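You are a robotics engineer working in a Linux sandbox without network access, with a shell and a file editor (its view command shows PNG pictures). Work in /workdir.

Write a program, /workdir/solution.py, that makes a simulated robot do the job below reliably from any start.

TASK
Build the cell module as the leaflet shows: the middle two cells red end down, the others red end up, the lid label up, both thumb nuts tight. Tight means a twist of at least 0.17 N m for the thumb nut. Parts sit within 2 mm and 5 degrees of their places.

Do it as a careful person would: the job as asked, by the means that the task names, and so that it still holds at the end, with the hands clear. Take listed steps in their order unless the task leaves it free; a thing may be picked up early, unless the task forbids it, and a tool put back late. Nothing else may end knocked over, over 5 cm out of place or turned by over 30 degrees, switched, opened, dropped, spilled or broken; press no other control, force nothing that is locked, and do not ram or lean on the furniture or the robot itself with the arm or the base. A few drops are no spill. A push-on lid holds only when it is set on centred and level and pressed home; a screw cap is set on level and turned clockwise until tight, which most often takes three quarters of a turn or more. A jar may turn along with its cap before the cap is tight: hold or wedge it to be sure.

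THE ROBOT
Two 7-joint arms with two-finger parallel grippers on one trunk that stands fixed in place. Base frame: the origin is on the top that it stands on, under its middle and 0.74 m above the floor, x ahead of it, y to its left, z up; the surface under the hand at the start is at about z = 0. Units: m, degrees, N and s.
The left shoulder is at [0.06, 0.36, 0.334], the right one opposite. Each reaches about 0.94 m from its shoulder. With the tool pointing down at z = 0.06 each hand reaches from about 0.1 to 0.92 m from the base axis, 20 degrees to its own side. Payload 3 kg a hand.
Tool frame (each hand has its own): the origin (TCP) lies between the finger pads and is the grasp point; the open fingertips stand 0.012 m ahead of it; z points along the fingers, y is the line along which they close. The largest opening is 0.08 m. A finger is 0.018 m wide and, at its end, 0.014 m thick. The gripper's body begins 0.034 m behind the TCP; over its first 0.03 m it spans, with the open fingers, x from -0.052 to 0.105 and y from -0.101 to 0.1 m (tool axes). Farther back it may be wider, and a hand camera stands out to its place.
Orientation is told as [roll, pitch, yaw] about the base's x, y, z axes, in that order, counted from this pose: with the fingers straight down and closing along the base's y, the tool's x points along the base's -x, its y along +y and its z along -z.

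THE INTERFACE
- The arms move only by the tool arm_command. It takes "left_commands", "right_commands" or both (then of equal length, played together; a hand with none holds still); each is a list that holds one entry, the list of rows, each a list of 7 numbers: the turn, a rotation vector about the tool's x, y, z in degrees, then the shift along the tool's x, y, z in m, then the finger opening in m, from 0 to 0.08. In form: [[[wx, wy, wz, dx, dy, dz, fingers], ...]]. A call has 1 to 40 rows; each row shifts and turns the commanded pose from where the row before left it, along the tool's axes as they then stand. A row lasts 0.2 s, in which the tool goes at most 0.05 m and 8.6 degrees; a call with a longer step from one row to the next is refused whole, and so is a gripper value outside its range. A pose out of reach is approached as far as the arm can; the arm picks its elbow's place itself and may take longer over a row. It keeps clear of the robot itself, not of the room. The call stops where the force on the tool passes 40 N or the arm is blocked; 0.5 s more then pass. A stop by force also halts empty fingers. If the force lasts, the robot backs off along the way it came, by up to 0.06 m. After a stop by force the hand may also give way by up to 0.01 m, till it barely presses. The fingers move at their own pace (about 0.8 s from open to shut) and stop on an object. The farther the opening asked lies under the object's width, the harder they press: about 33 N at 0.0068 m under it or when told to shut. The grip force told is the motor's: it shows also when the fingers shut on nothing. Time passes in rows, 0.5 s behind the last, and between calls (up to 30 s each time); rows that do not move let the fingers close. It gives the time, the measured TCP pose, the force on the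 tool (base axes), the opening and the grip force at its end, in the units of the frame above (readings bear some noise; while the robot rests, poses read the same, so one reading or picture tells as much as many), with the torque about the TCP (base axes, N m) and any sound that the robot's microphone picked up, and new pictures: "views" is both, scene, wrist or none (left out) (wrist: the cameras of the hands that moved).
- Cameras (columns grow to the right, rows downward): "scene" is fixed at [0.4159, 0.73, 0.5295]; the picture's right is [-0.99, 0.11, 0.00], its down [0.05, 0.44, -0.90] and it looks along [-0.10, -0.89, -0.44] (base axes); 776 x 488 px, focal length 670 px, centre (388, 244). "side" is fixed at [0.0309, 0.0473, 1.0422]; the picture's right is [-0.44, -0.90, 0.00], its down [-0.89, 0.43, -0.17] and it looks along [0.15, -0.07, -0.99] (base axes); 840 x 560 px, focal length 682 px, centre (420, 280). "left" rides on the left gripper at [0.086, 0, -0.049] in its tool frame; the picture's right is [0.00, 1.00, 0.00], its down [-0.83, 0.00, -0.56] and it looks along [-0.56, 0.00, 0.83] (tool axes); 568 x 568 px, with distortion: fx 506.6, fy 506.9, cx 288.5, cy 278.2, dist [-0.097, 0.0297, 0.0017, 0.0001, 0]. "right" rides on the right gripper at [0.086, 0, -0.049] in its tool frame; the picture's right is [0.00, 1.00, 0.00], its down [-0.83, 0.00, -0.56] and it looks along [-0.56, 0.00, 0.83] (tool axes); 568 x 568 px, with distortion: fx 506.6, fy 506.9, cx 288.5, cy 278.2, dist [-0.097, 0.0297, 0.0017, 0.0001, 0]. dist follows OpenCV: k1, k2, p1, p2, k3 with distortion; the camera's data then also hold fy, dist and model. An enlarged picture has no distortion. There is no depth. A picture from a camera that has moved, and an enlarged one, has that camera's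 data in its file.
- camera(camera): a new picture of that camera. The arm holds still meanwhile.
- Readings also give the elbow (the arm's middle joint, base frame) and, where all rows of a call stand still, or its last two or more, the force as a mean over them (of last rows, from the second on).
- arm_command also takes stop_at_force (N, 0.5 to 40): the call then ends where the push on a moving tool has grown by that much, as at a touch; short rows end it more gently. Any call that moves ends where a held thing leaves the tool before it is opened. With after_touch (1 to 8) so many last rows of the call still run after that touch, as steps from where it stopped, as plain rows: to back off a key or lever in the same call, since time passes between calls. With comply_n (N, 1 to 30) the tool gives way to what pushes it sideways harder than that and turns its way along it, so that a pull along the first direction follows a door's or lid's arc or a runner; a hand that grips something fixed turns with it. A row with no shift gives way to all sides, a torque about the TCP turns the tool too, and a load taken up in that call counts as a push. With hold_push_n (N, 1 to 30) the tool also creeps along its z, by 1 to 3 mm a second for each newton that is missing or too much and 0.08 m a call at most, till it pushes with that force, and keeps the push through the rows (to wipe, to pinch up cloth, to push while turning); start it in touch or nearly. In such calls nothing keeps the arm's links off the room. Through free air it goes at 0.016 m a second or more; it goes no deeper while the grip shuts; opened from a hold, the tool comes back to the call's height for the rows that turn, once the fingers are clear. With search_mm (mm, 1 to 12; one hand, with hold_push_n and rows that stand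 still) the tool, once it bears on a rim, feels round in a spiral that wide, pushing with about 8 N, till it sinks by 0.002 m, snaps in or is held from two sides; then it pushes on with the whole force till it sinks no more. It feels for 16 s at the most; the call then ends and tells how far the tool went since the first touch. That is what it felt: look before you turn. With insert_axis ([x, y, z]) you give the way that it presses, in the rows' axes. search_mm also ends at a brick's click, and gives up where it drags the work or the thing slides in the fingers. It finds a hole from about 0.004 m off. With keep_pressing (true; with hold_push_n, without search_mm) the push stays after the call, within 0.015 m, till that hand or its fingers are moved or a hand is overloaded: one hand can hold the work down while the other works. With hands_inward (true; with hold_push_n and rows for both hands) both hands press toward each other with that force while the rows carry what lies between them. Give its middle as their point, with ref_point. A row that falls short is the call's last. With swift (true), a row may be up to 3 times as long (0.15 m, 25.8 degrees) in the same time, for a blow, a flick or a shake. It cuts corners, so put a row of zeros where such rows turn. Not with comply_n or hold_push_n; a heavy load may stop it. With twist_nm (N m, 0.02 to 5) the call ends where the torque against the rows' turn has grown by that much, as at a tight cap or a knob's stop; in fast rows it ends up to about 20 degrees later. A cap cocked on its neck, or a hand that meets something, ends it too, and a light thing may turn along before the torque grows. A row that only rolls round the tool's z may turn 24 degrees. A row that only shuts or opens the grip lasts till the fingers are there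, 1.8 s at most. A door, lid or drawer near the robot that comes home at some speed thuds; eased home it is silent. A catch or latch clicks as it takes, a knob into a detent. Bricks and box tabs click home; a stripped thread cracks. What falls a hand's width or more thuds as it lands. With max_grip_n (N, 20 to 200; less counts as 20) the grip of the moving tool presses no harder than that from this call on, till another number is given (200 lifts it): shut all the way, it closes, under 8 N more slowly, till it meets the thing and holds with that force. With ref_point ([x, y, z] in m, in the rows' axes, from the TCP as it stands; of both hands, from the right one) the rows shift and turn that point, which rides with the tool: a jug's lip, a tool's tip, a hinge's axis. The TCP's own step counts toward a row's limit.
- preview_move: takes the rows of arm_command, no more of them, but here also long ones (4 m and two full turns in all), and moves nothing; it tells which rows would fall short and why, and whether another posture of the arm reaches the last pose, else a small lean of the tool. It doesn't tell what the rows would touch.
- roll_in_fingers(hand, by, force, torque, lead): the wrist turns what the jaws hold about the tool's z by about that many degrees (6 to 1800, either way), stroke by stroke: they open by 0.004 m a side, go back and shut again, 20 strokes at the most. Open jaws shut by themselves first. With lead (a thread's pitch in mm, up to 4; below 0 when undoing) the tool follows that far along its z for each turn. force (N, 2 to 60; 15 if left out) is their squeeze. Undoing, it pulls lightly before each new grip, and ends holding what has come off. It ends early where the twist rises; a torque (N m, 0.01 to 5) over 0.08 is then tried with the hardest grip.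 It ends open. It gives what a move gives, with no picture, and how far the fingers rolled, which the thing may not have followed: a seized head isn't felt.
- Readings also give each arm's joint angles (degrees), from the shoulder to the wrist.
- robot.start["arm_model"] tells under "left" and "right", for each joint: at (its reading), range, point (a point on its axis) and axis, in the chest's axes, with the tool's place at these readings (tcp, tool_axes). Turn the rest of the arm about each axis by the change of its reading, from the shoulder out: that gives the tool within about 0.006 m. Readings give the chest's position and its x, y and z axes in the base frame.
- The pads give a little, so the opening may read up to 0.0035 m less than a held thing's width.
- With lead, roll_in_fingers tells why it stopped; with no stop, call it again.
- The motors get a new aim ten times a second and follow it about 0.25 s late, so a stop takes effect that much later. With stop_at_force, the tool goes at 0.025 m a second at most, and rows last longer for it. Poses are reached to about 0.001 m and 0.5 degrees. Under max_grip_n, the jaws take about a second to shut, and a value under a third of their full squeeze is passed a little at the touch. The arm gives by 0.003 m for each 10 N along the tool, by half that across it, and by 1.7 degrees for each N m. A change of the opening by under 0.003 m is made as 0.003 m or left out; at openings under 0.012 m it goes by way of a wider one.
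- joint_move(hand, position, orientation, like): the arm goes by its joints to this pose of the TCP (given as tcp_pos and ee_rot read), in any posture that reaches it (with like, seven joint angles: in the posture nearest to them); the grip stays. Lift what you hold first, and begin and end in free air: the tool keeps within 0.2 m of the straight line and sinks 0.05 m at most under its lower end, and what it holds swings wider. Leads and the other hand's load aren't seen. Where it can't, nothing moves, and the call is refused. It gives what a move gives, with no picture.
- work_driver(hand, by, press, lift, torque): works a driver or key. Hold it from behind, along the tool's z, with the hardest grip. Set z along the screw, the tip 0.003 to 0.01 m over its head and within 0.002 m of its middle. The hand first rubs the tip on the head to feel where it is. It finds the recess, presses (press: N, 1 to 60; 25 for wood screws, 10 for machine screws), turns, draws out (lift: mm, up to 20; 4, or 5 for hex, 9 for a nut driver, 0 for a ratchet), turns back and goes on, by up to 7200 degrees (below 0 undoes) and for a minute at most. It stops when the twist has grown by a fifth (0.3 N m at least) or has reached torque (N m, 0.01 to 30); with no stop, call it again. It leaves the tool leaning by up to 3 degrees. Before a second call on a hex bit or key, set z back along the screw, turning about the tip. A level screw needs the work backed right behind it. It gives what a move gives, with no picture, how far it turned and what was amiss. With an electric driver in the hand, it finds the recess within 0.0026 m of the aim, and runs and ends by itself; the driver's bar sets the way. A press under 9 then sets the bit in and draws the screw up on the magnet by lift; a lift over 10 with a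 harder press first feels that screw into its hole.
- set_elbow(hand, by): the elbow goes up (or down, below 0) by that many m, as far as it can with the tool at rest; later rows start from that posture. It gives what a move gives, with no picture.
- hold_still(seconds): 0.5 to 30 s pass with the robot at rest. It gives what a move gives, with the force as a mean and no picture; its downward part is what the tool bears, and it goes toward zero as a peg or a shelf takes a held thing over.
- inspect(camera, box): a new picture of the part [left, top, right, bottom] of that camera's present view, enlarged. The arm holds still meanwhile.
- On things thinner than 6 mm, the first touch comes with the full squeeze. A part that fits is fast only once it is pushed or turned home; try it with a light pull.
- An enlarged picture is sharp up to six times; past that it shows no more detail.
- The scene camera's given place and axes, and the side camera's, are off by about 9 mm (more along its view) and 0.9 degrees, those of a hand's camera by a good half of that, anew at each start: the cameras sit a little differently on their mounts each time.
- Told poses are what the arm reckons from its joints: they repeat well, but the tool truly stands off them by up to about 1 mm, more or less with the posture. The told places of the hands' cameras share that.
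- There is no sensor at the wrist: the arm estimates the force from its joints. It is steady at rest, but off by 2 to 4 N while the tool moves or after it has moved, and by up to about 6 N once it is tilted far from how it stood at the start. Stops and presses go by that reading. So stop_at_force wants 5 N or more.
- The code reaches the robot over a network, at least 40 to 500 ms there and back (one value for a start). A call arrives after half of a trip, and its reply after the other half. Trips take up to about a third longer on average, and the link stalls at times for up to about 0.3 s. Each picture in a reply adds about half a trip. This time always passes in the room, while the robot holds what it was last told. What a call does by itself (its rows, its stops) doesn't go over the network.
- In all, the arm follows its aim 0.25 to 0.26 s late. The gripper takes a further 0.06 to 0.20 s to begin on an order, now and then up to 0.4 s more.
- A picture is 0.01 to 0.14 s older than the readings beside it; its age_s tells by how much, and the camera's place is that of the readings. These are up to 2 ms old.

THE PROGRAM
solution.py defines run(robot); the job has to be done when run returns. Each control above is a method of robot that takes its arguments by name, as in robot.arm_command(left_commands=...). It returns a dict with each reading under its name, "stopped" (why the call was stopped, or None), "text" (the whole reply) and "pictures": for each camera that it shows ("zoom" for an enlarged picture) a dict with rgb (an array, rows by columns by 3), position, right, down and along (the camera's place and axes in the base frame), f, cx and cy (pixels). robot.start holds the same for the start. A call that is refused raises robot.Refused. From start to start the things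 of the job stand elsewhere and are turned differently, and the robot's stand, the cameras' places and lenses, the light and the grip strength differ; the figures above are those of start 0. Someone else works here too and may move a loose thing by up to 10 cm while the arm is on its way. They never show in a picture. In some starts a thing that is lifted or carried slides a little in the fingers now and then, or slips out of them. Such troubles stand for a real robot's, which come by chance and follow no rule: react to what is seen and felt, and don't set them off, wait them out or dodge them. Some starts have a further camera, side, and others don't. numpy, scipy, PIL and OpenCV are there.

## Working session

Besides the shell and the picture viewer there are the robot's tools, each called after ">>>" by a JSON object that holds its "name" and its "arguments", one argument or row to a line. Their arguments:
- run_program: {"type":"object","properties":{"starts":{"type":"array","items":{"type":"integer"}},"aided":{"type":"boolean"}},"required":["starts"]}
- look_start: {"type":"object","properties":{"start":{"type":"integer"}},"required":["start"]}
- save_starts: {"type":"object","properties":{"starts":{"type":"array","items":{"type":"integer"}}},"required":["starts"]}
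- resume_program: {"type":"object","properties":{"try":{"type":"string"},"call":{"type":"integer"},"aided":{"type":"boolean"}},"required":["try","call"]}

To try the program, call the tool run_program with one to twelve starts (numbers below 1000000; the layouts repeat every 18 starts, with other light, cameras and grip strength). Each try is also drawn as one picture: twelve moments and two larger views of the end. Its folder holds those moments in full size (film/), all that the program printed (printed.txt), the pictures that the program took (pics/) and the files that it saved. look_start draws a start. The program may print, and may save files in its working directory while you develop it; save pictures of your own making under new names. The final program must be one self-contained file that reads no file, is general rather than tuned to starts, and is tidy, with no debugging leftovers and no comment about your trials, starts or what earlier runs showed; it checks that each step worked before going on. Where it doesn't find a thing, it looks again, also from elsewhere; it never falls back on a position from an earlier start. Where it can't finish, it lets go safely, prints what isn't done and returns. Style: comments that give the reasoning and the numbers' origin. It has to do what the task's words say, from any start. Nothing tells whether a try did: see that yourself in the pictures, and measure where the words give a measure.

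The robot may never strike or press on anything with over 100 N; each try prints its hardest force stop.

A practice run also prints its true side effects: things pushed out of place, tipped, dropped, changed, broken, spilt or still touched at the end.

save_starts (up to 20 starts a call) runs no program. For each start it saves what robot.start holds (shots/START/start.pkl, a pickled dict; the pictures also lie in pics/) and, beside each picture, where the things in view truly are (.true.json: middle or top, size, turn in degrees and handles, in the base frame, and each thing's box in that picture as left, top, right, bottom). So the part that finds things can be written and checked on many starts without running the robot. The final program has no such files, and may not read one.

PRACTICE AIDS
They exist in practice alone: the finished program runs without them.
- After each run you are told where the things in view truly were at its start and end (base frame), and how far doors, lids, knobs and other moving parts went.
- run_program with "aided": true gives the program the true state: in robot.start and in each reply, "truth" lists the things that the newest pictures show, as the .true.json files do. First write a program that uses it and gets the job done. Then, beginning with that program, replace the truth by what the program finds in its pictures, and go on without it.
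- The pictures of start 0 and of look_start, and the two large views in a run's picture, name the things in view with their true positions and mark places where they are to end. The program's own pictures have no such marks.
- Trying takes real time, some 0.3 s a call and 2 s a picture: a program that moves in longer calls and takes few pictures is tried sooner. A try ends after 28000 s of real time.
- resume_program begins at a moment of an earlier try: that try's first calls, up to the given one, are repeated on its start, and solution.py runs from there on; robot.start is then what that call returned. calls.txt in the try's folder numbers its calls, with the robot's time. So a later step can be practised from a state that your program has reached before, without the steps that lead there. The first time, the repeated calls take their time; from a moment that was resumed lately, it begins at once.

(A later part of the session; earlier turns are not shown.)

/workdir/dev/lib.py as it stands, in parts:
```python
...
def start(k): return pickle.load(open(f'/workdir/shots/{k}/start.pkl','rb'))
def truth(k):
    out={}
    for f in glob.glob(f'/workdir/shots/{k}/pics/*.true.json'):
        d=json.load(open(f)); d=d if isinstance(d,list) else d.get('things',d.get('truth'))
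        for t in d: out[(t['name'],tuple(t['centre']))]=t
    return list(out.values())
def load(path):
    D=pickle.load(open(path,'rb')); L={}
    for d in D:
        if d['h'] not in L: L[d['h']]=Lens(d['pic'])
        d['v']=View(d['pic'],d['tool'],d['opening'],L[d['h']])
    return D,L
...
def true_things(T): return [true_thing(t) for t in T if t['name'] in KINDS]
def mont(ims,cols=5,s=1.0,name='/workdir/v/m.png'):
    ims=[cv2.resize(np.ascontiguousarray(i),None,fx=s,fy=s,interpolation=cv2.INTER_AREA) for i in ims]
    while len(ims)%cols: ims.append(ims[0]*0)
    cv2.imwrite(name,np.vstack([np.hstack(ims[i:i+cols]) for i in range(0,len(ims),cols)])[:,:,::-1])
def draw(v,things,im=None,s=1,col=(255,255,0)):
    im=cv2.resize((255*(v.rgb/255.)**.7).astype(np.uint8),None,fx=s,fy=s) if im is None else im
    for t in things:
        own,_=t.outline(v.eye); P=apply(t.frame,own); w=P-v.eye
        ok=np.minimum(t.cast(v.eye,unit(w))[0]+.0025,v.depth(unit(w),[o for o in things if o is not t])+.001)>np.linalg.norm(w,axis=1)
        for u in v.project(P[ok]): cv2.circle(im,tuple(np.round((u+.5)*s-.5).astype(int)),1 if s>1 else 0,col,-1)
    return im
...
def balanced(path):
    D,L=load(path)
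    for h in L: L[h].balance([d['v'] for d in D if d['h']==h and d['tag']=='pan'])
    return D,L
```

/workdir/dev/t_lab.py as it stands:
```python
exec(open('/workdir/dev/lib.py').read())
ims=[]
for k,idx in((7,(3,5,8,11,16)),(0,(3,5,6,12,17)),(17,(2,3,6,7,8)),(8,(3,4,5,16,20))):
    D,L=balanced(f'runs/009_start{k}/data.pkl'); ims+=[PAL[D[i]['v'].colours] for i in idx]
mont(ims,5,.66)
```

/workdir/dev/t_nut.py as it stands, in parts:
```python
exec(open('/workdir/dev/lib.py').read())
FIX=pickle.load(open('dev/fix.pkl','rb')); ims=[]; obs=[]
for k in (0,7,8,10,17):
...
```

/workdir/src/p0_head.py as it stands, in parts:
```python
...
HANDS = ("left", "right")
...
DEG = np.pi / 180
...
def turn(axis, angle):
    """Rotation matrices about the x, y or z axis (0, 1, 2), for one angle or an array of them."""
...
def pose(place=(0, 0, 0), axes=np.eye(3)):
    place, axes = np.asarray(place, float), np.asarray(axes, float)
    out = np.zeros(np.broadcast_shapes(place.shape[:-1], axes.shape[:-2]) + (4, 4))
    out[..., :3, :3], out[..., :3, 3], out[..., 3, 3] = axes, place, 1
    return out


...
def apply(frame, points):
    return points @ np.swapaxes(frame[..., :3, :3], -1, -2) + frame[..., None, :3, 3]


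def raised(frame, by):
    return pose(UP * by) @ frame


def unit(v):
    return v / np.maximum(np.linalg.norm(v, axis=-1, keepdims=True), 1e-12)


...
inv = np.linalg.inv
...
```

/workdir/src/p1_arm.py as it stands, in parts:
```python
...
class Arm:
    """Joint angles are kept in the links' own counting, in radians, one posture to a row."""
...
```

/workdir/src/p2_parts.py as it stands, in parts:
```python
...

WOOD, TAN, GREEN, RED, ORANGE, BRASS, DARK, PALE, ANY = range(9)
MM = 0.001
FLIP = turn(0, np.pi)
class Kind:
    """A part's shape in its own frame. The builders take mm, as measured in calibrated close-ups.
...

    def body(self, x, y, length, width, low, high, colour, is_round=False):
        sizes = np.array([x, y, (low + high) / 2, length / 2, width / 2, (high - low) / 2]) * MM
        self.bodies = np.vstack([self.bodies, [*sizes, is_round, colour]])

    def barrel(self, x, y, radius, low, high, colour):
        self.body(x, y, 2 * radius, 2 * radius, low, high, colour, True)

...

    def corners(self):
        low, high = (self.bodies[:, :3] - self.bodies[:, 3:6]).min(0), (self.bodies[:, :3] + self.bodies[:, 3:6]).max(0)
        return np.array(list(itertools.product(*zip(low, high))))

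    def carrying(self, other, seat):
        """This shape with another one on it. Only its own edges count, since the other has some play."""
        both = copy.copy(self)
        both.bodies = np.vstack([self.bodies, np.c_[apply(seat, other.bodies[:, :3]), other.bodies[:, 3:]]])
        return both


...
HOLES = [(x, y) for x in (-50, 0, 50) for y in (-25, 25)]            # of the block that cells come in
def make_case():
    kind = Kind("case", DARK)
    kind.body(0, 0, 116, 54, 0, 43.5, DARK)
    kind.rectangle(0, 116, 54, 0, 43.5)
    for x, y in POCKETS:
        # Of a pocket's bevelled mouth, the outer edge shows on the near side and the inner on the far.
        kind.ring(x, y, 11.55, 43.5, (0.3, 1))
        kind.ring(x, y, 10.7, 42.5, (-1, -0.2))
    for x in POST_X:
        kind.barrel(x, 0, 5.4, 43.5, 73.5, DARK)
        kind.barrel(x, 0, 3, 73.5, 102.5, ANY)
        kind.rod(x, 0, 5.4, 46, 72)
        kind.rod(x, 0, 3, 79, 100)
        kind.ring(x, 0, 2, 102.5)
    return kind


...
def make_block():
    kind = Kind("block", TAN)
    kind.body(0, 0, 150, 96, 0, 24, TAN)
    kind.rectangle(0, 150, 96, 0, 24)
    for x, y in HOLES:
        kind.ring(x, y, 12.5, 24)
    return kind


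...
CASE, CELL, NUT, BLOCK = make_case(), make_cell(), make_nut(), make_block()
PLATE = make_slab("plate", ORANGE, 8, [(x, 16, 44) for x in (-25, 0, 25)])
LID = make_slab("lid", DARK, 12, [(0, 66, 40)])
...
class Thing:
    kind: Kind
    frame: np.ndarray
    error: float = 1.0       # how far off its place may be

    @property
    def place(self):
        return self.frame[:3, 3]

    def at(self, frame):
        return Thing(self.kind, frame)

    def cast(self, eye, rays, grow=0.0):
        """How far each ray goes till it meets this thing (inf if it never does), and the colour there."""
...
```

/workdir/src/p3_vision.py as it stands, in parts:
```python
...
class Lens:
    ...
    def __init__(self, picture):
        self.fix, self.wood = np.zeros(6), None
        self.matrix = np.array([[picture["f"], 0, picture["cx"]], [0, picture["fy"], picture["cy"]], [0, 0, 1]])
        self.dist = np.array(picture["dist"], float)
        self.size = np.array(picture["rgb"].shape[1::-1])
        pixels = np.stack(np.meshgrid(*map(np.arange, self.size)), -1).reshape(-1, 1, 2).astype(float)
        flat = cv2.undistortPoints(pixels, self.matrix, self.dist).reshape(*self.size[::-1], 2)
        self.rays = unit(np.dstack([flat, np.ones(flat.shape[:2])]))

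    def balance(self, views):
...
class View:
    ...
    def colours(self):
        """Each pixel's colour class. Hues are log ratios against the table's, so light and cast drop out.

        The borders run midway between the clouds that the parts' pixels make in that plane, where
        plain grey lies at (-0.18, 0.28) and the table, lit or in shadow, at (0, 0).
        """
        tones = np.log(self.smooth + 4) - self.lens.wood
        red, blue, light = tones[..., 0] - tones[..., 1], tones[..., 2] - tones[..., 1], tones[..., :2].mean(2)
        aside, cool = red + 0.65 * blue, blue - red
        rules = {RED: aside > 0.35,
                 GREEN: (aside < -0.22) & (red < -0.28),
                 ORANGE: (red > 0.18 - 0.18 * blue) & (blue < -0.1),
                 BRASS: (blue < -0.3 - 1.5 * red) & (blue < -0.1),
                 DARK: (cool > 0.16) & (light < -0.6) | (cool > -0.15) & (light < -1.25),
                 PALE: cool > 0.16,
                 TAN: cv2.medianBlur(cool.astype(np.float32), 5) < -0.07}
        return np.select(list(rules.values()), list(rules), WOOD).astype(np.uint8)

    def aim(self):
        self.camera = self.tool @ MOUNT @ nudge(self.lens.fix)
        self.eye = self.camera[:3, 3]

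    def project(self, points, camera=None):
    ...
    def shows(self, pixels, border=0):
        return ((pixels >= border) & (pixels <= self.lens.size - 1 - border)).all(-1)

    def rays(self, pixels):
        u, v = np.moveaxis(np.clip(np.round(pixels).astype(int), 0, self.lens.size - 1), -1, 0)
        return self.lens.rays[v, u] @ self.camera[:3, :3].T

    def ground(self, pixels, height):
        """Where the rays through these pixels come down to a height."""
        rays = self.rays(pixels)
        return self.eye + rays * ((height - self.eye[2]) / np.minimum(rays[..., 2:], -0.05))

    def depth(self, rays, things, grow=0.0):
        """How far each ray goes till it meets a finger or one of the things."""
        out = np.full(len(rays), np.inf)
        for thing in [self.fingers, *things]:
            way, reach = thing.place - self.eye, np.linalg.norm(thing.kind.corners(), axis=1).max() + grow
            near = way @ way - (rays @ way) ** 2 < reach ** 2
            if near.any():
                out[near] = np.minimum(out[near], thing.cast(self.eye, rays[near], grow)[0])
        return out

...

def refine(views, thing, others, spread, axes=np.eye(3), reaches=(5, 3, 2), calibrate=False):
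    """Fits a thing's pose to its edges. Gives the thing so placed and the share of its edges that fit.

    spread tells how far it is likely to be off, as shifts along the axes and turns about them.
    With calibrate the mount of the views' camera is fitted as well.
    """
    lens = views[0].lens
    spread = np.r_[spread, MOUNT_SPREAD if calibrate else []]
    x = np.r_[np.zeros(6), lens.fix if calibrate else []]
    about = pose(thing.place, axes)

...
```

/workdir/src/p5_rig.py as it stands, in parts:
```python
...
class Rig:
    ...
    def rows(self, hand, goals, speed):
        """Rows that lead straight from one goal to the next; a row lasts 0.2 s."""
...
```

View /workdir/v/m.png

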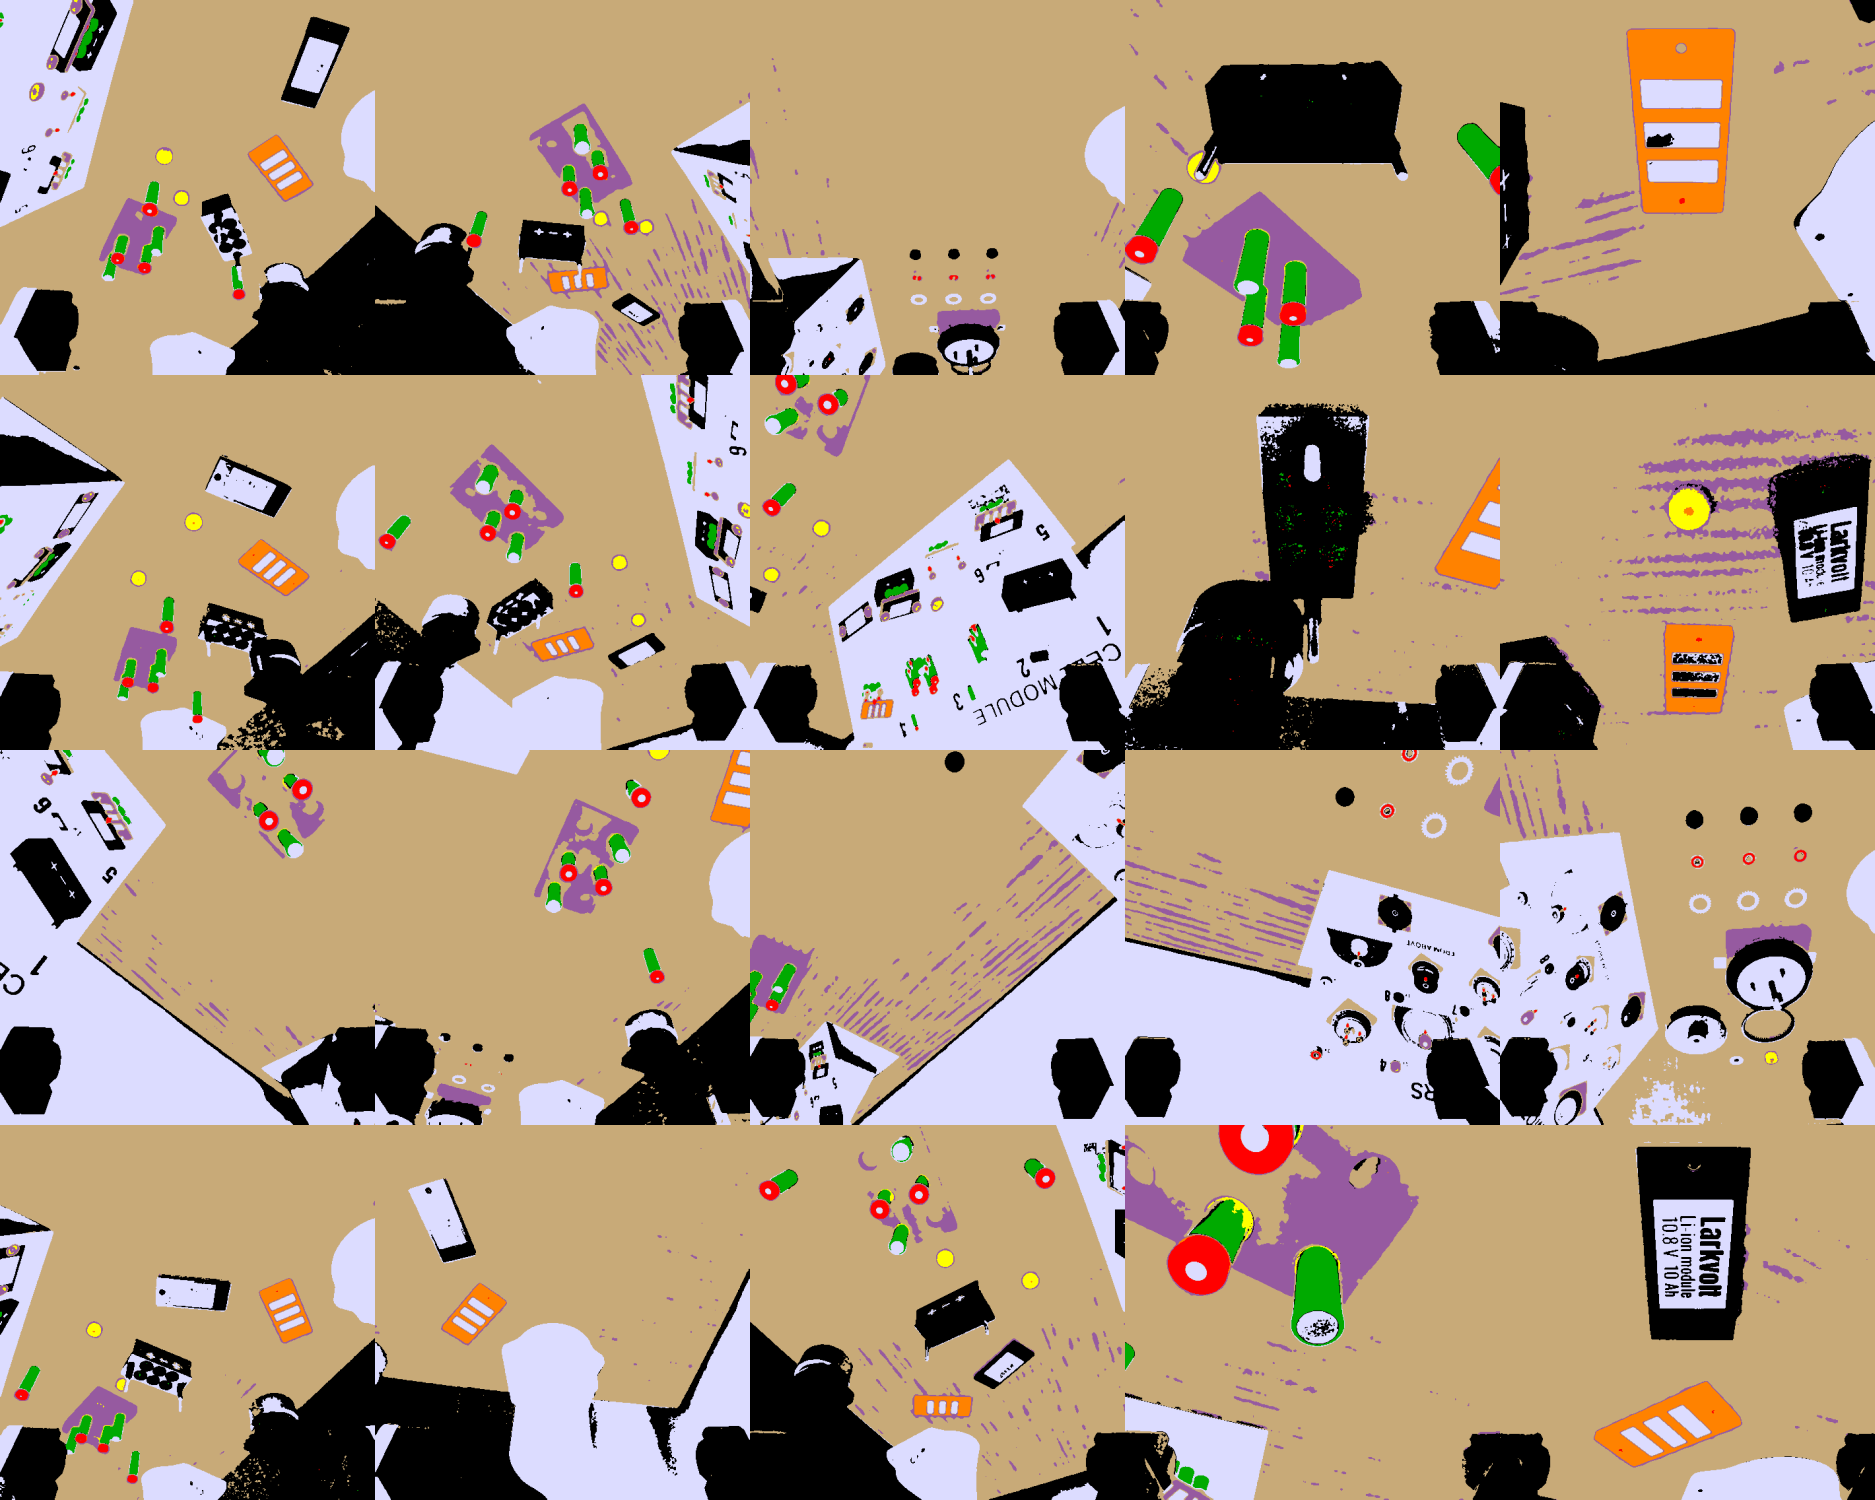

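```bash
cd /workdir && python3 - <<'E'
p='src/p2_parts.py'; s=open(p).read()
s=s.replace("WOOD, TAN, GREEN, RED, ORANGE, BRASS, DARK, PALE, ANY = range(9)","WOOD, GREEN, RED, ORANGE, BRASS, GREY, ANY = range(7)      # grey takes in black, white and steel")
s=s.replace('Kind("block", TAN)','Kind("block", WOOD)').replace('24, TAN)','24, WOOD)').replace('DARK','GREY').replace('PALE','GREY')
s=s.replace("kind.barrel(x, 0, 3, 73.5, 102.5, ANY)","kind.barrel(x, 0, 3, 73.5, 102.5, GREY)")
s=s.replace('''        self.bodies = np.vstack([self.bodies, [*sizes, is_round, colour]])
''','''        self.add([[*sizes, is_round, colour]])
''').replace('''    def corners(self):
        low, high = (self.bodies[:, :3] - self.bodies[:, 3:6]).min(0), (self.bodies[:, :3] + self.bodies[:, 3:6]).max(0)
        return np.array(list(itertools.product(*zip(low, high))))

''','').replace('''    def body(self, x,''','''    def add(self, bodies):
        self.bodies = np.vstack([self.bodies, bodies])
        centres, halves = self.bodies[:, :3], self.bodies[:, 3:6]
        self.corners = np.array(list(itertools.product(*zip((centres - halves).min(0), (centres + halves).max(0)))))
        self.radius = np.linalg.norm(self.corners, axis=1).max()

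    def body(self, x,''').replace('''        both.bodies = np.vstack([self.bodies, np.c_[apply(seat, other.bodies[:, :3]), other.bodies[:, 3:]]])
''','''        both.add(np.c_[apply(seat, other.bodies[:, :3]), other.bodies[:, 3:]])
''')
s=s.replace('''    error: float = 1.0       # how far off its place may be
''','''    error: float = 1.0       # how far off its place may be
    trust: float = 0.0       # grows with each picture that bears it out
''')
open(p,'w').write(s)
p='src/p3_vision.py'; s=open(p).read()
s=s.replace('''        pixels = np.stack(np.meshgrid(*map(np.arange, self.size)), -1).reshape(-1, 1, 2).astype(float)
        flat = cv2.undistortPoints(pixels, self.matrix, self.dist).reshape(*self.size[::-1], 2)
        self.rays = unit(np.dstack([flat, np.ones(flat.shape[:2])]))
''','')
s=s.replace('''        u, v = np.moveaxis(np.clip(np.round(pixels).astype(int), 0, self.lens.size - 1), -1, 0)
        return self.lens.rays[v, u] @ self.camera[:3, :3].T
''','''        flat = cv2.undistortPoints(np.reshape(pixels, (-1, 1, 2)).astype(float), self.lens.matrix, self.lens.dist)
        return unit(np.c_[flat[:, 0], np.ones(len(flat))]) @ self.camera[:3, :3].T

    def scale(self, point):
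        """Pixels to the metre at a point."""
        return self.lens.matrix[0, 0] / max(0.02, (point - self.eye) @ self.camera[:3, 2])
''')
s=s.replace('''                 DARK: (cool > 0.16) & (light < -0.6) | (cool > -0.15) & (light < -1.25),
                 PALE: cool > 0.16,
                 TAN: cv2.medianBlur(cool.astype(np.float32), 5) < -0.07}
        return np.select(list(rules.values()), list(rules), WOOD).astype(np.uint8)
''','''                 GREY: (cool > 0.16) | (cool > -0.15) & (light < -1.25)}
        # In the darkest places the hue is mere grain.
        return np.where(light < -2.1, GREY, np.select(list(rules.values()), list(rules), WOOD)).astype(np.uint8)
''')
s=s.replace("np.linalg.norm(thing.kind.corners(), axis=1).max() + grow","thing.kind.radius + grow")
s=s.replace('''

def refine(''','''
    def match(self, thing, others, reach=0.0):
        """Slides a thing level by up to reach, to where the colours in and round its outline agree best."""
        corners = self.project(apply(thing.frame, thing.kind.corners))
        step = max(1, int(np.sqrt(np.ptp(corners, axis=0).prod()) / 26))
        low, high = corners.min(0).astype(int) - 2 * step, corners.max(0).astype(int) + 3 * step
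        grid = np.stack(np.meshgrid(*map(np.arange, low, high, (step, step))), -1)
        pixels = grid.reshape(-1, 2)
        rays = self.rays(pixels)
        depth, colour = thing.cast(self.eye, rays)
        inside = np.isfinite(depth)
        around = cv2.dilate(inside.reshape(grid.shape[:2]).astype(np.uint8), np.ones((5, 5))).ravel() > 0
        if is_upright_cell(thing):      # its foot may be hidden in the block
            inside &= self.eye[2] + np.where(inside, depth, 0) * rays[:, 2] > 0.026
        alike = [other for other in others if other.kind.colour == thing.kind.colour]
        free = (self.shows(pixels) & np.isinf(self.depth(rays, alike, 0.002))
                & ~(self.depth(rays, [other for other in others if other not in alike]) < depth))
        seen, around = inside & free, around & np.isinf(depth) & self.shows(pixels)
        around &= np.isinf(self.depth(rays, [other for other in others if other.kind is not BLOCK], 0.002))
        if seen.sum() < 15:
            return Match(thing, 0, 0, 0)
        span = np.unique(np.round(np.linspace(-1, 1, 15) * reach * self.scale(thing.place)).astype(int))
        shifts = np.stack(np.meshgrid(span, span), -1).reshape(-1, 1, 2)

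        def colours_at(chosen):
            u, v = np.clip(pixels[chosen] + shifts, 0, self.lens.size - 1).T
            return self.colours[v, u]

        # Small patches, such as a cell's end, count for more than their area.
        patches = [seen & (colour == c) for c in range(ANY)]
        agree = np.average([(colours_at(patch) == c).sum(0) / max(1, patch.sum()) for c, patch in enumerate(patches)],
                           0, [np.sqrt(patch.sum()) + 1e-9 for patch in patches])
        outside = colours_at(around)
        score = agree * (1 - (outside == thing.kind.colour).sum(0) / max(20, around.sum()))
        best = (score - 1e-4 * np.abs(shifts).sum((1, 2))).argmax()
        middle = apply(thing.frame, thing.kind.corners).mean(0)
        before, after = self.ground(self.project(middle) + np.array([(0, 0), shifts[best, 0]]), middle[2])
        return Match(thing.at(pose(after - before) @ thing.frame), score[best], seen.sum() / inside.sum(),
                     (outside[:, best] == WOOD).sum() / max(1, around.sum()))


@dataclass
class Match:
    thing: Thing
    score: float             # how well the colours agree, 0 to 1
    seen: float              # the share of the thing that is in sight
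    on_table: float          # the share of its surroundings that looks like table
    support: float = 0.0     # the share of its edges that were found


def is_upright_cell(thing):
    return thing.kind is CELL and abs(thing.frame[2, 2]) > 0.9


def refine(''')
open(p,'w').write(s)
E
cat > src/p4_scene.py <<'E'


# ---------------------------------------------------------------- what lies where

LYING = turn(1, np.pi / 2)
# How each kind can rest on a surface: its axes, its origin's height, and the headings to try.
RESTS = {"cell": [(np.eye(3), 0.035, [0]), (FLIP, 0.035, [0]), (LYING, 0.0105, range(0, 360, 15))],
         "nut": [(np.eye(3), 0, [0])],
         "plate": [(np.eye(3), 0, range(0, 180, 15))],
         "lid": [(np.eye(3), 0, range(0, 180, 15))],
         "case": [(np.eye(3), 0, range(0, 180, 15))]}
RESTING = np.array([0.005, 0.005, 0.0003, 1e-4, 1e-4, 5 * DEG])      # a resting thing only slides and spins
HOLE_FLOOR = 0.006       # cells in the block stand this much higher


def spun(thing, angle):
    return thing.at(pose(thing.place, turn(2, angle) @ thing.frame[:3, :3]))


def make_robot(arms):
    """The robot's fixed parts, which hide some of the table: the trunk's foot and the arms' columns."""
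    kind = Kind("robot", GREY)
    kind.barrel(0, 0, 47, 0, 60, GREY)
    kind.body(-10, 0, 175, 65, 55, 97, GREY)
    for arm in arms.values():
        x, y, _ = arm.foot / MM
        kind.barrel(x, y, 75, 0, 330, GREY)
        kind.body(x - 75, y, 160, 190, 0, 90, GREY)
    return Thing(kind, np.eye(4))


class Scene:
    """The loose things, kept up to date from each new picture."""

    def __init__(self, arms):
        self.robot, self.things, self.case_kind, self.room = make_robot(arms), [], CASE, None

    def all(self, name):
        return sorted((thing for thing in self.things if thing.kind.name == name), key=lambda thing: -thing.trust)

    def beside(self, thing, held=None):
        return [other for other in (self.robot, held, *self.things) if other is not None and other is not thing]

    def settled(self, thing):
        """An upright cell stands on the table, unless it is in the block."""
        if not is_upright_cell(thing):
            return thing
        in_block = any((np.abs(apply(inv(block.frame), thing.place[None])[0, :2]) < (0.07, 0.043)).all()
                       for block in self.all("block"))
        return thing.at(raised(thing.frame, 0.035 + HOLE_FLOOR * in_block - thing.place[2]))

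    def home_in(self, view, thing, others, reach):
        """Closes in on a thing from a guess: by its colours first, by its edges last."""
        turns = thing.kind is not NUT and not is_upright_cell(thing)
        best = view.match(thing, others, reach)
        for angle in (8 * DEG, 4 * DEG, 2 * DEG):
            reach = max(reach / 3, 0.002)
            guess = self.settled(best.thing)
            best = max((view.match(spun(guess, a), others, reach) for a in ((0, -angle, angle) if turns else (0,))),
                       key=lambda match: match.score)
        if best.score < 0.3:
            return best
        thing, support = refine([view], best.thing, others, RESTING)
        return replace(view.match(thing, others), support=support)

    def update(self, view, held=None):
        """Follows the known things that should show in this view, then looks for new ones."""
        for thing in sorted(self.things, key=lambda thing: np.linalg.norm(thing.place - view.eye)):
            others = self.beside(thing, held)
            if thing.kind is BLOCK or view.match(thing, others).seen < 0.6:
                continue
            found = self.home_in(view, thing, others, min(0.02, 0.004 + 2 * thing.error))
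            if found.seen > 0.5 and believable(found):
                self.adopt(thing, found, view)
            elif view.match(thing, others).seen > 0.8:
                self.things.remove(thing)
        for kinds in ([self.case_kind, LID], [PLATE], [CELL], [NUT]):
            self.discover(view, kinds, held)
        self.follow_block(view, held)

    def adopt(self, thing, found, view):
        # A place is good to about 1.5 % of the distance that it was seen from; of a part, to less.
        error = 0.015 * np.linalg.norm(thing.place - view.eye) / found.seen ** 2
        if error < 1.3 * thing.error or np.linalg.norm(found.thing.place - thing.place) > error + thing.error:
            thing.frame, thing.error = found.thing.frame, error
        thing.trust += found.score * found.support

    def discover(self, view, kinds, held):
        """Tries the kinds on each patch of their colour that no known thing accounts for."""
        left = cv2.medianBlur((view.colours == kinds[0].colour).astype(np.uint8), 3)[::2, ::2].copy()

        def strike(things):
            v, u = np.nonzero(left)
            if len(u):
                rays = view.rays(2 * np.c_[u, v])
                left[v, u] = np.isinf(view.depth(rays, things, 0.003)) & (rays[:, 2] < -0.2)

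        strike(self.beside(None, held))
        width = cv2.distanceTransform(np.pad(left, 1), cv2.DIST_L2, 5)[1:-1, 1:-1]
        v, u = np.nonzero((width > 1.5) & (width == cv2.dilate(width, np.ones((9, 9)))))
        for k in np.argsort(-width[v, u]):
            pixel = 2 * np.array([u[k], v[k]])
            spot = view.ground(pixel, 0.02)[0]
            half_width = 2 * width[v[k], u[k]] / view.scale(spot)
            if (not left[v[k], u[k]] or not 0.004 < half_width < 0.055 or view.scale(spot) < 650
                    or self.room and not self.room.is_open(spot)):
                continue
            cv2.circle(left, (int(u[k]), int(v[k])), int(2 * width[v[k], u[k]]), 0, -1)
            others, trials = self.beside(None, held), []
            for kind in kinds:
                for axes, height, headings in RESTS[kind.name]:
                    middle = height + kind.corners[:, 2].mean() * 0.5
                    place = (*view.ground(pixel, middle)[0, :2], height)
                    guesses = [Thing(kind, pose(place, turn(2, h * DEG) @ axes)) for h in headings]
                    rough = max((view.match(guess, others, 0.7 * kind.radius) for guess in guesses),
                                key=lambda match: match.score)
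                    if rough.score > 0.35 and rough.on_table > 0.2:
                        trials.append(self.home_in(view, rough.thing, others, 0.01))
            best = max(trials, key=lambda match: match.score * match.support, default=None)
            LOG.append((view, best)) if best else None
            if best and believable(best) and best.seen > 0.7 and best.on_table > 0.4:
                self.adopt(best.thing, best, view)
                self.things.append(best.thing)
                strike([best.thing])

    def follow_block(self, view, held):
        """The block has the table's colour, so it is told by the cells in its holes and by its edges."""
        cells = [thing for thing in self.things if is_upright_cell(thing)]
        block = next(iter(self.all("block")), None)
        others, guesses = self.beside(block, held), [block] if block else []
        if len(cells) > 1:
            holes, places = np.c_[np.array(HOLES) * MM, np.zeros(6)], np.array([(*c.place[:2], 0) for c in cells])
            frames = np.array([pose(places[a], turn(2, np.arctan2(*(places[b] - places[a])[1::-1])))
                               @ inv(pose(p, turn(2, np.arctan2(*(q - p)[1::-1]))))
                               for a, b in itertools.combinations(range(len(cells)), 2)
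                               for p, q in itertools.permutations(holes, 2)])
            misses = cdist(apply(frames, holes).reshape(-1, 3), places).reshape(len(frames), 6, -1).min(1)
            filled = np.maximum(0, 1 - (misses / 0.012) ** 2).sum(1)
            for k in np.argsort(-filled)[:12]:
                if filled[k] > max(1.5, filled.max() - 0.5):
                    guesses.append(Thing(BLOCK, frames[k]))
        fits = [refine([view], guess, others, RESTING, reaches=(8, 5, 3, 2)) for guess in guesses
                if view.shows(view.project(guess.place), 20)]
        found, support = max(fits, key=lambda fit: fit[1], default=(None, 0))
        LOG.append((view, Match(found, 0, 0, 0, support))) if found else None
        if support > 0.35:
            if not block:
                self.things.append(block := found)
            self.adopt(block, Match(found, 1, 1, 1, support), view)
LOG = []


def believable(match):
    return match.score > 0.55 and match.support > 0.3
E
cat >> dev/lib.py <<'E'
PAL=np.array([(200,170,120),(0,170,0),(255,0,0),(255,130,0),(255,255,0),(90,90,120),(0,0,255)],np.uint8)
def nm(t): return t.kind.name+('' if t.kind is not CELL else 'U' if t.frame[2,2]>.9 else 'D' if t.frame[2,2]<-.9 else 'L')
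def nearest(t,TT):
    c=[o for o in TT if nm(o)==nm(t)]
    o=min(c,key=lambda o:np.linalg.norm(o.place-t.place),default=None)
    return (o,np.linalg.norm(o.place-t.place)) if o else (None,9)
E
cat > dev/t_det.py <<'E'
exec(open('/workdir/dev/lib.py').read())
FIX=pickle.load(open('dev/fix.pkl','rb')); rows=[]
for k in eval(sys.argv[1]):
    D,L=balanced(f'runs/009_start{k}/data.pkl'); s=start(k); arms={h:Arm(h,s) for h in HANDS}; TT=true_things(truth(k))
    for h in L: L[h].fix=FIX.get((k,h),np.zeros(6))
    sc=Scene(arms); t0=time.time(); LOG.clear()
    for i,d in enumerate(D):
        d['v'].aim(); old=list(sc.things); sc.update(d['v'])
        gone=[nm(t)+'%.0f'%(nearest(t,TT)[1]*1e3) for t in old if t not in sc.things]
        if gone: print('  view',i,'dropped',gone)
        if i in(9,len(D)-1): print(k,i,'%.1fs'%(time.time()-t0),' '.join(sorted('%s:%.1f'%(nm(t),nearest(t,TT)[1]*1e3) for t in sc.things)))
    for v,m in LOG: rows.append((nm(m.thing),nearest(m.thing,TT)[1]<.012,round(m.score,2),round(m.support,2),round(m.seen,2),round(m.on_table,2),k,[d['v'] for d in D].index(v)))
for n in sorted({r[0] for r in rows}):
    for ok in(True,False):
        r=sorted([r[2:] for r in rows if r[0]==n and r[1]==ok and (r[4]>.7 and r[5]>.4 or n=='block')],key=lambda r:max(r[0],.01)*r[1]*(1 if ok else -1))
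        print(n,ok,len(r),[tuple(map(float,x[:2]))+x[4:] for x in r[:4]])
E
python3 dev/t_det.py "(0,7,8,10,17)"
```

```text
0 9 39.1s block:0.6 case:0.2 cellU:0.1 cellU:0.4 cellU:0.4 cellU:2.0 lid:1.1 nut:0.3 nut:1.2 plate:0.2
0 26 52.8s block:0.3 case:0.2 cellD:0.6 cellU:0.3 cellU:0.4 cellU:0.7 cellU:0.7 lid:0.6 nut:0.7 nut:0.8 plate:0.6
7 9 40.4s block:0.8 case:2.4 cellU:0.8 cellU:1.0 cellU:1.1 cellU:2.6 lid:1.6 nut:0.9 nut:1.6 plate:2.3
  view 14 dropped ['nut0']
7 27 56.5s block:1.0 case:1.1 cellD:0.4 cellD:1.0 cellU:0.3 cellU:0.4 cellU:0.5 cellU:0.6 lid:0.6 nut:0.3 nut:0.9 plate:0.7
8 9 31.1s block:0.8 case:0.2 cellD:0.4 cellU:0.7 cellU:1.2 cellU:1.2 cellU:1.3 lid:0.2 nut:0.5 nut:0.8 plate:0.3
8 27 47.4s block:0.9 case:1.1 cellD:0.4 cellD:0.8 cellU:0.6 cellU:0.6 cellU:0.8 cellU:1.2 lid:0.8 nut:0.4 nut:0.4 plate:0.7
10 9 32.3s block:9000.0 case:1.2 cellD:0.6 cellD:1.9 cellU:0.3 cellU:0.4 cellU:1.4 cellU:2.7 lid:4.9 nut:0.9 nut:3.4 plate:3.4
10 27 49.0s block:9000.0 case:0.2 cellD:0.7 cellD:0.8 cellU:0.4 cellU:0.4 cellU:0.5 cellU:0.9 lid:1.3 nut:0.2 nut:0.2 plate:0.4
17 9 35.1s block:0.4 case:2.4 cellD:0.5 cellD:0.7 cellU:0.3 cellU:1.0 cellU:1.0 cellU:6.7 lid:2.2 nut:1.4 nut:1.6 nut:1214.1 plate:0.9
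  view 12 dropped ['nut2']
17 23 46.0s block:1.9 case:0.8 cellD:1.4 cellD:1.6 cellU:0.6 cellU:1.7 cellU:1.7 cellU:3.6 lid:0.4 nut:1.6 nut:1214.1 nut:4.4 plate:1.3
block True 41 [(0.0, 0.45, 7, 3), (0.0, 0.5, 0, 14), (0.0, 0.54, 0, 11), (0.0, 0.55, 0, 3)]
block False 20 [(0.0, 0.74, 10, 26), (0.0, 0.67, 10, 5), (0.0, 0.67, 10, 8), (0.0, 0.67, 10, 12)]
case True 5 [(0.78, 0.69, 10, 3), (0.91, 0.7, 0, 3), (0.9, 0.72, 7, 3), (0.91, 0.75, 8, 3)]
case False 76 [(0.48, 0.28, 0, 2), (0.65, 0.18, 7, 5), (0.65, 0.18, 7, 5), (0.48, 0.23, 17, 8)]
cellD True 9 [(0.93, 0.38, 0, 14), (0.93, 0.39, 10, 3), (0.83, 0.46, 17, 2), (0.75, 0.54, 10, 3)]
cellD False 0 []
cellL True 0 []
cellL False 0 []
cellU True 20 [(0.74, 0.49, 7, 3), (0.87, 0.47, 7, 2), (0.75, 0.57, 17, 2), (0.66, 0.66, 0, 3)]
cellU False 0 []
lid True 5 [(0.92, 0.55, 7, 0), (0.88, 0.71, 17, 0), (0.95, 0.74, 0, 3), (0.95, 0.79, 10, 2)]
lid False 109 [(0.51, 0.4, 7, 2), (0.55, 0.37, 8, 7), (0.54, 0.37, 7, 1), (0.68, 0.28, 10, 21)]
nut True 12 [(0.89, 0.36, 17, 13), (0.84, 0.46, 7, 2), (0.85, 0.51, 0, 2), (0.72, 0.62, 8, 3)]
nut False 4 [(0.57, 0.51, 17, 8), (0.51, 0.41, 8, 7), (0.38, 0.34, 10, 6), (0.42, 0.27, 10, 7)]
plate True 5 [(0.87, 0.66, 7, 3), (0.87, 0.77, 0, 3), (0.83, 0.82, 10, 3), (0.86, 0.84, 8, 3)]
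plate False 0 []
```

```bash
cd /workdir && cat > dev/t_dbg.py <<'E'
exec(open('/workdir/dev/lib.py').read())
FIX=pickle.load(open('dev/fix.pkl','rb')); rows=[]
for k in (0,7,8,10,17):
    D,L=balanced(f'runs/009_start{k}/data.pkl'); s=start(k); arms={h:Arm(h,s) for h in HANDS}; TT=true_things(truth(k))
    for h in L: L[h].fix=FIX.get((k,h),np.zeros(6))
    sc=Scene(arms); sc.things=TT
    for i,d in enumerate(D):
        v=d['v']; v.aim()
        for t in TT:
            o=sc.beside(t)
            if t.kind is BLOCK or v.match(t,o).seen<.6: continue
            m=sc.home_in(v,t,o,.006); rows.append((nm(t),m.score,m.support,m.seen,m.on_table,np.linalg.norm(m.thing.place-t.place)*1e3,np.linalg.norm(v.eye-t.place),k,i,v,m.thing))
ims=[]
for n in sorted({r[0] for r in rows}):
    r=[x for x in rows if x[0]==n]; a=np.array([x[1:7] for x in r]); print(n,len(r),'score',np.percentile(a[:,0],[0,5,50]),'sup',np.percentile(a[:,1],[0,5,50]),'tab',np.percentile(a[:,3],[0,5,50]),'err',np.percentile(a[:,4],[50,95,100]))
    if n in('cellD','nut','cellU'):
      for x in sorted(r,key=lambda x:x[1]*x[2])[:4]:
        v,t=x[-2:]; c=v.project(t.place); w=int(v.scale(t.place)*t.kind.radius*2.2)
        a=cv2.resize(cv2.getRectSubPix(draw(v,[t],s=3),(3*w,3*w),tuple(map(float,c*3+1))),(230,230)); b=cv2.resize(cv2.getRectSubPix(PAL[v.colours],(w,w),tuple(map(float,c))),(230,230),interpolation=0)
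        cv2.putText(a,'%.2f %.2f s%.1f e%.1f'%(x[1],x[2],x[3],x[5]),(2,15),0,.55,(255,255,255),2); ims+=[a,b]
mont(ims,8)
E
rm -f v/m.png; python3 dev/t_dbg.py
```

```text
case 59 score [0.777 0.878 0.949] sup [0.337 0.381 0.718] tab [0.878 0.907 0.98 ] err [0.772 3.516 3.928]
cellD 78 score [0.74  0.759 0.891] sup [0.216 0.277 0.496] tab [0.671 0.773 0.919] err [ 1.063  9.846 13.135]
cellU 156 score [0.583 0.728 0.902] sup [0.111 0.387 0.625] tab [0.763 0.884 0.972] err [ 1.083  6.994 11.443]
lid 35 score [0.828 0.864 0.931] sup [0.338 0.416 0.685] tab [0.841 0.953 1.   ] err [ 1.116  4.577 11.117]
nut 109 score [0.134 0.735 0.859] sup [0.    0.423 0.655] tab [0.504 0.906 0.994] err [1.096 3.355 6.103]
plate 36 score [0.763 0.789 0.893] sup [0.437 0.613 0.728] tab [0.914 0.957 0.998] err [1.244 3.998 8.535]
```

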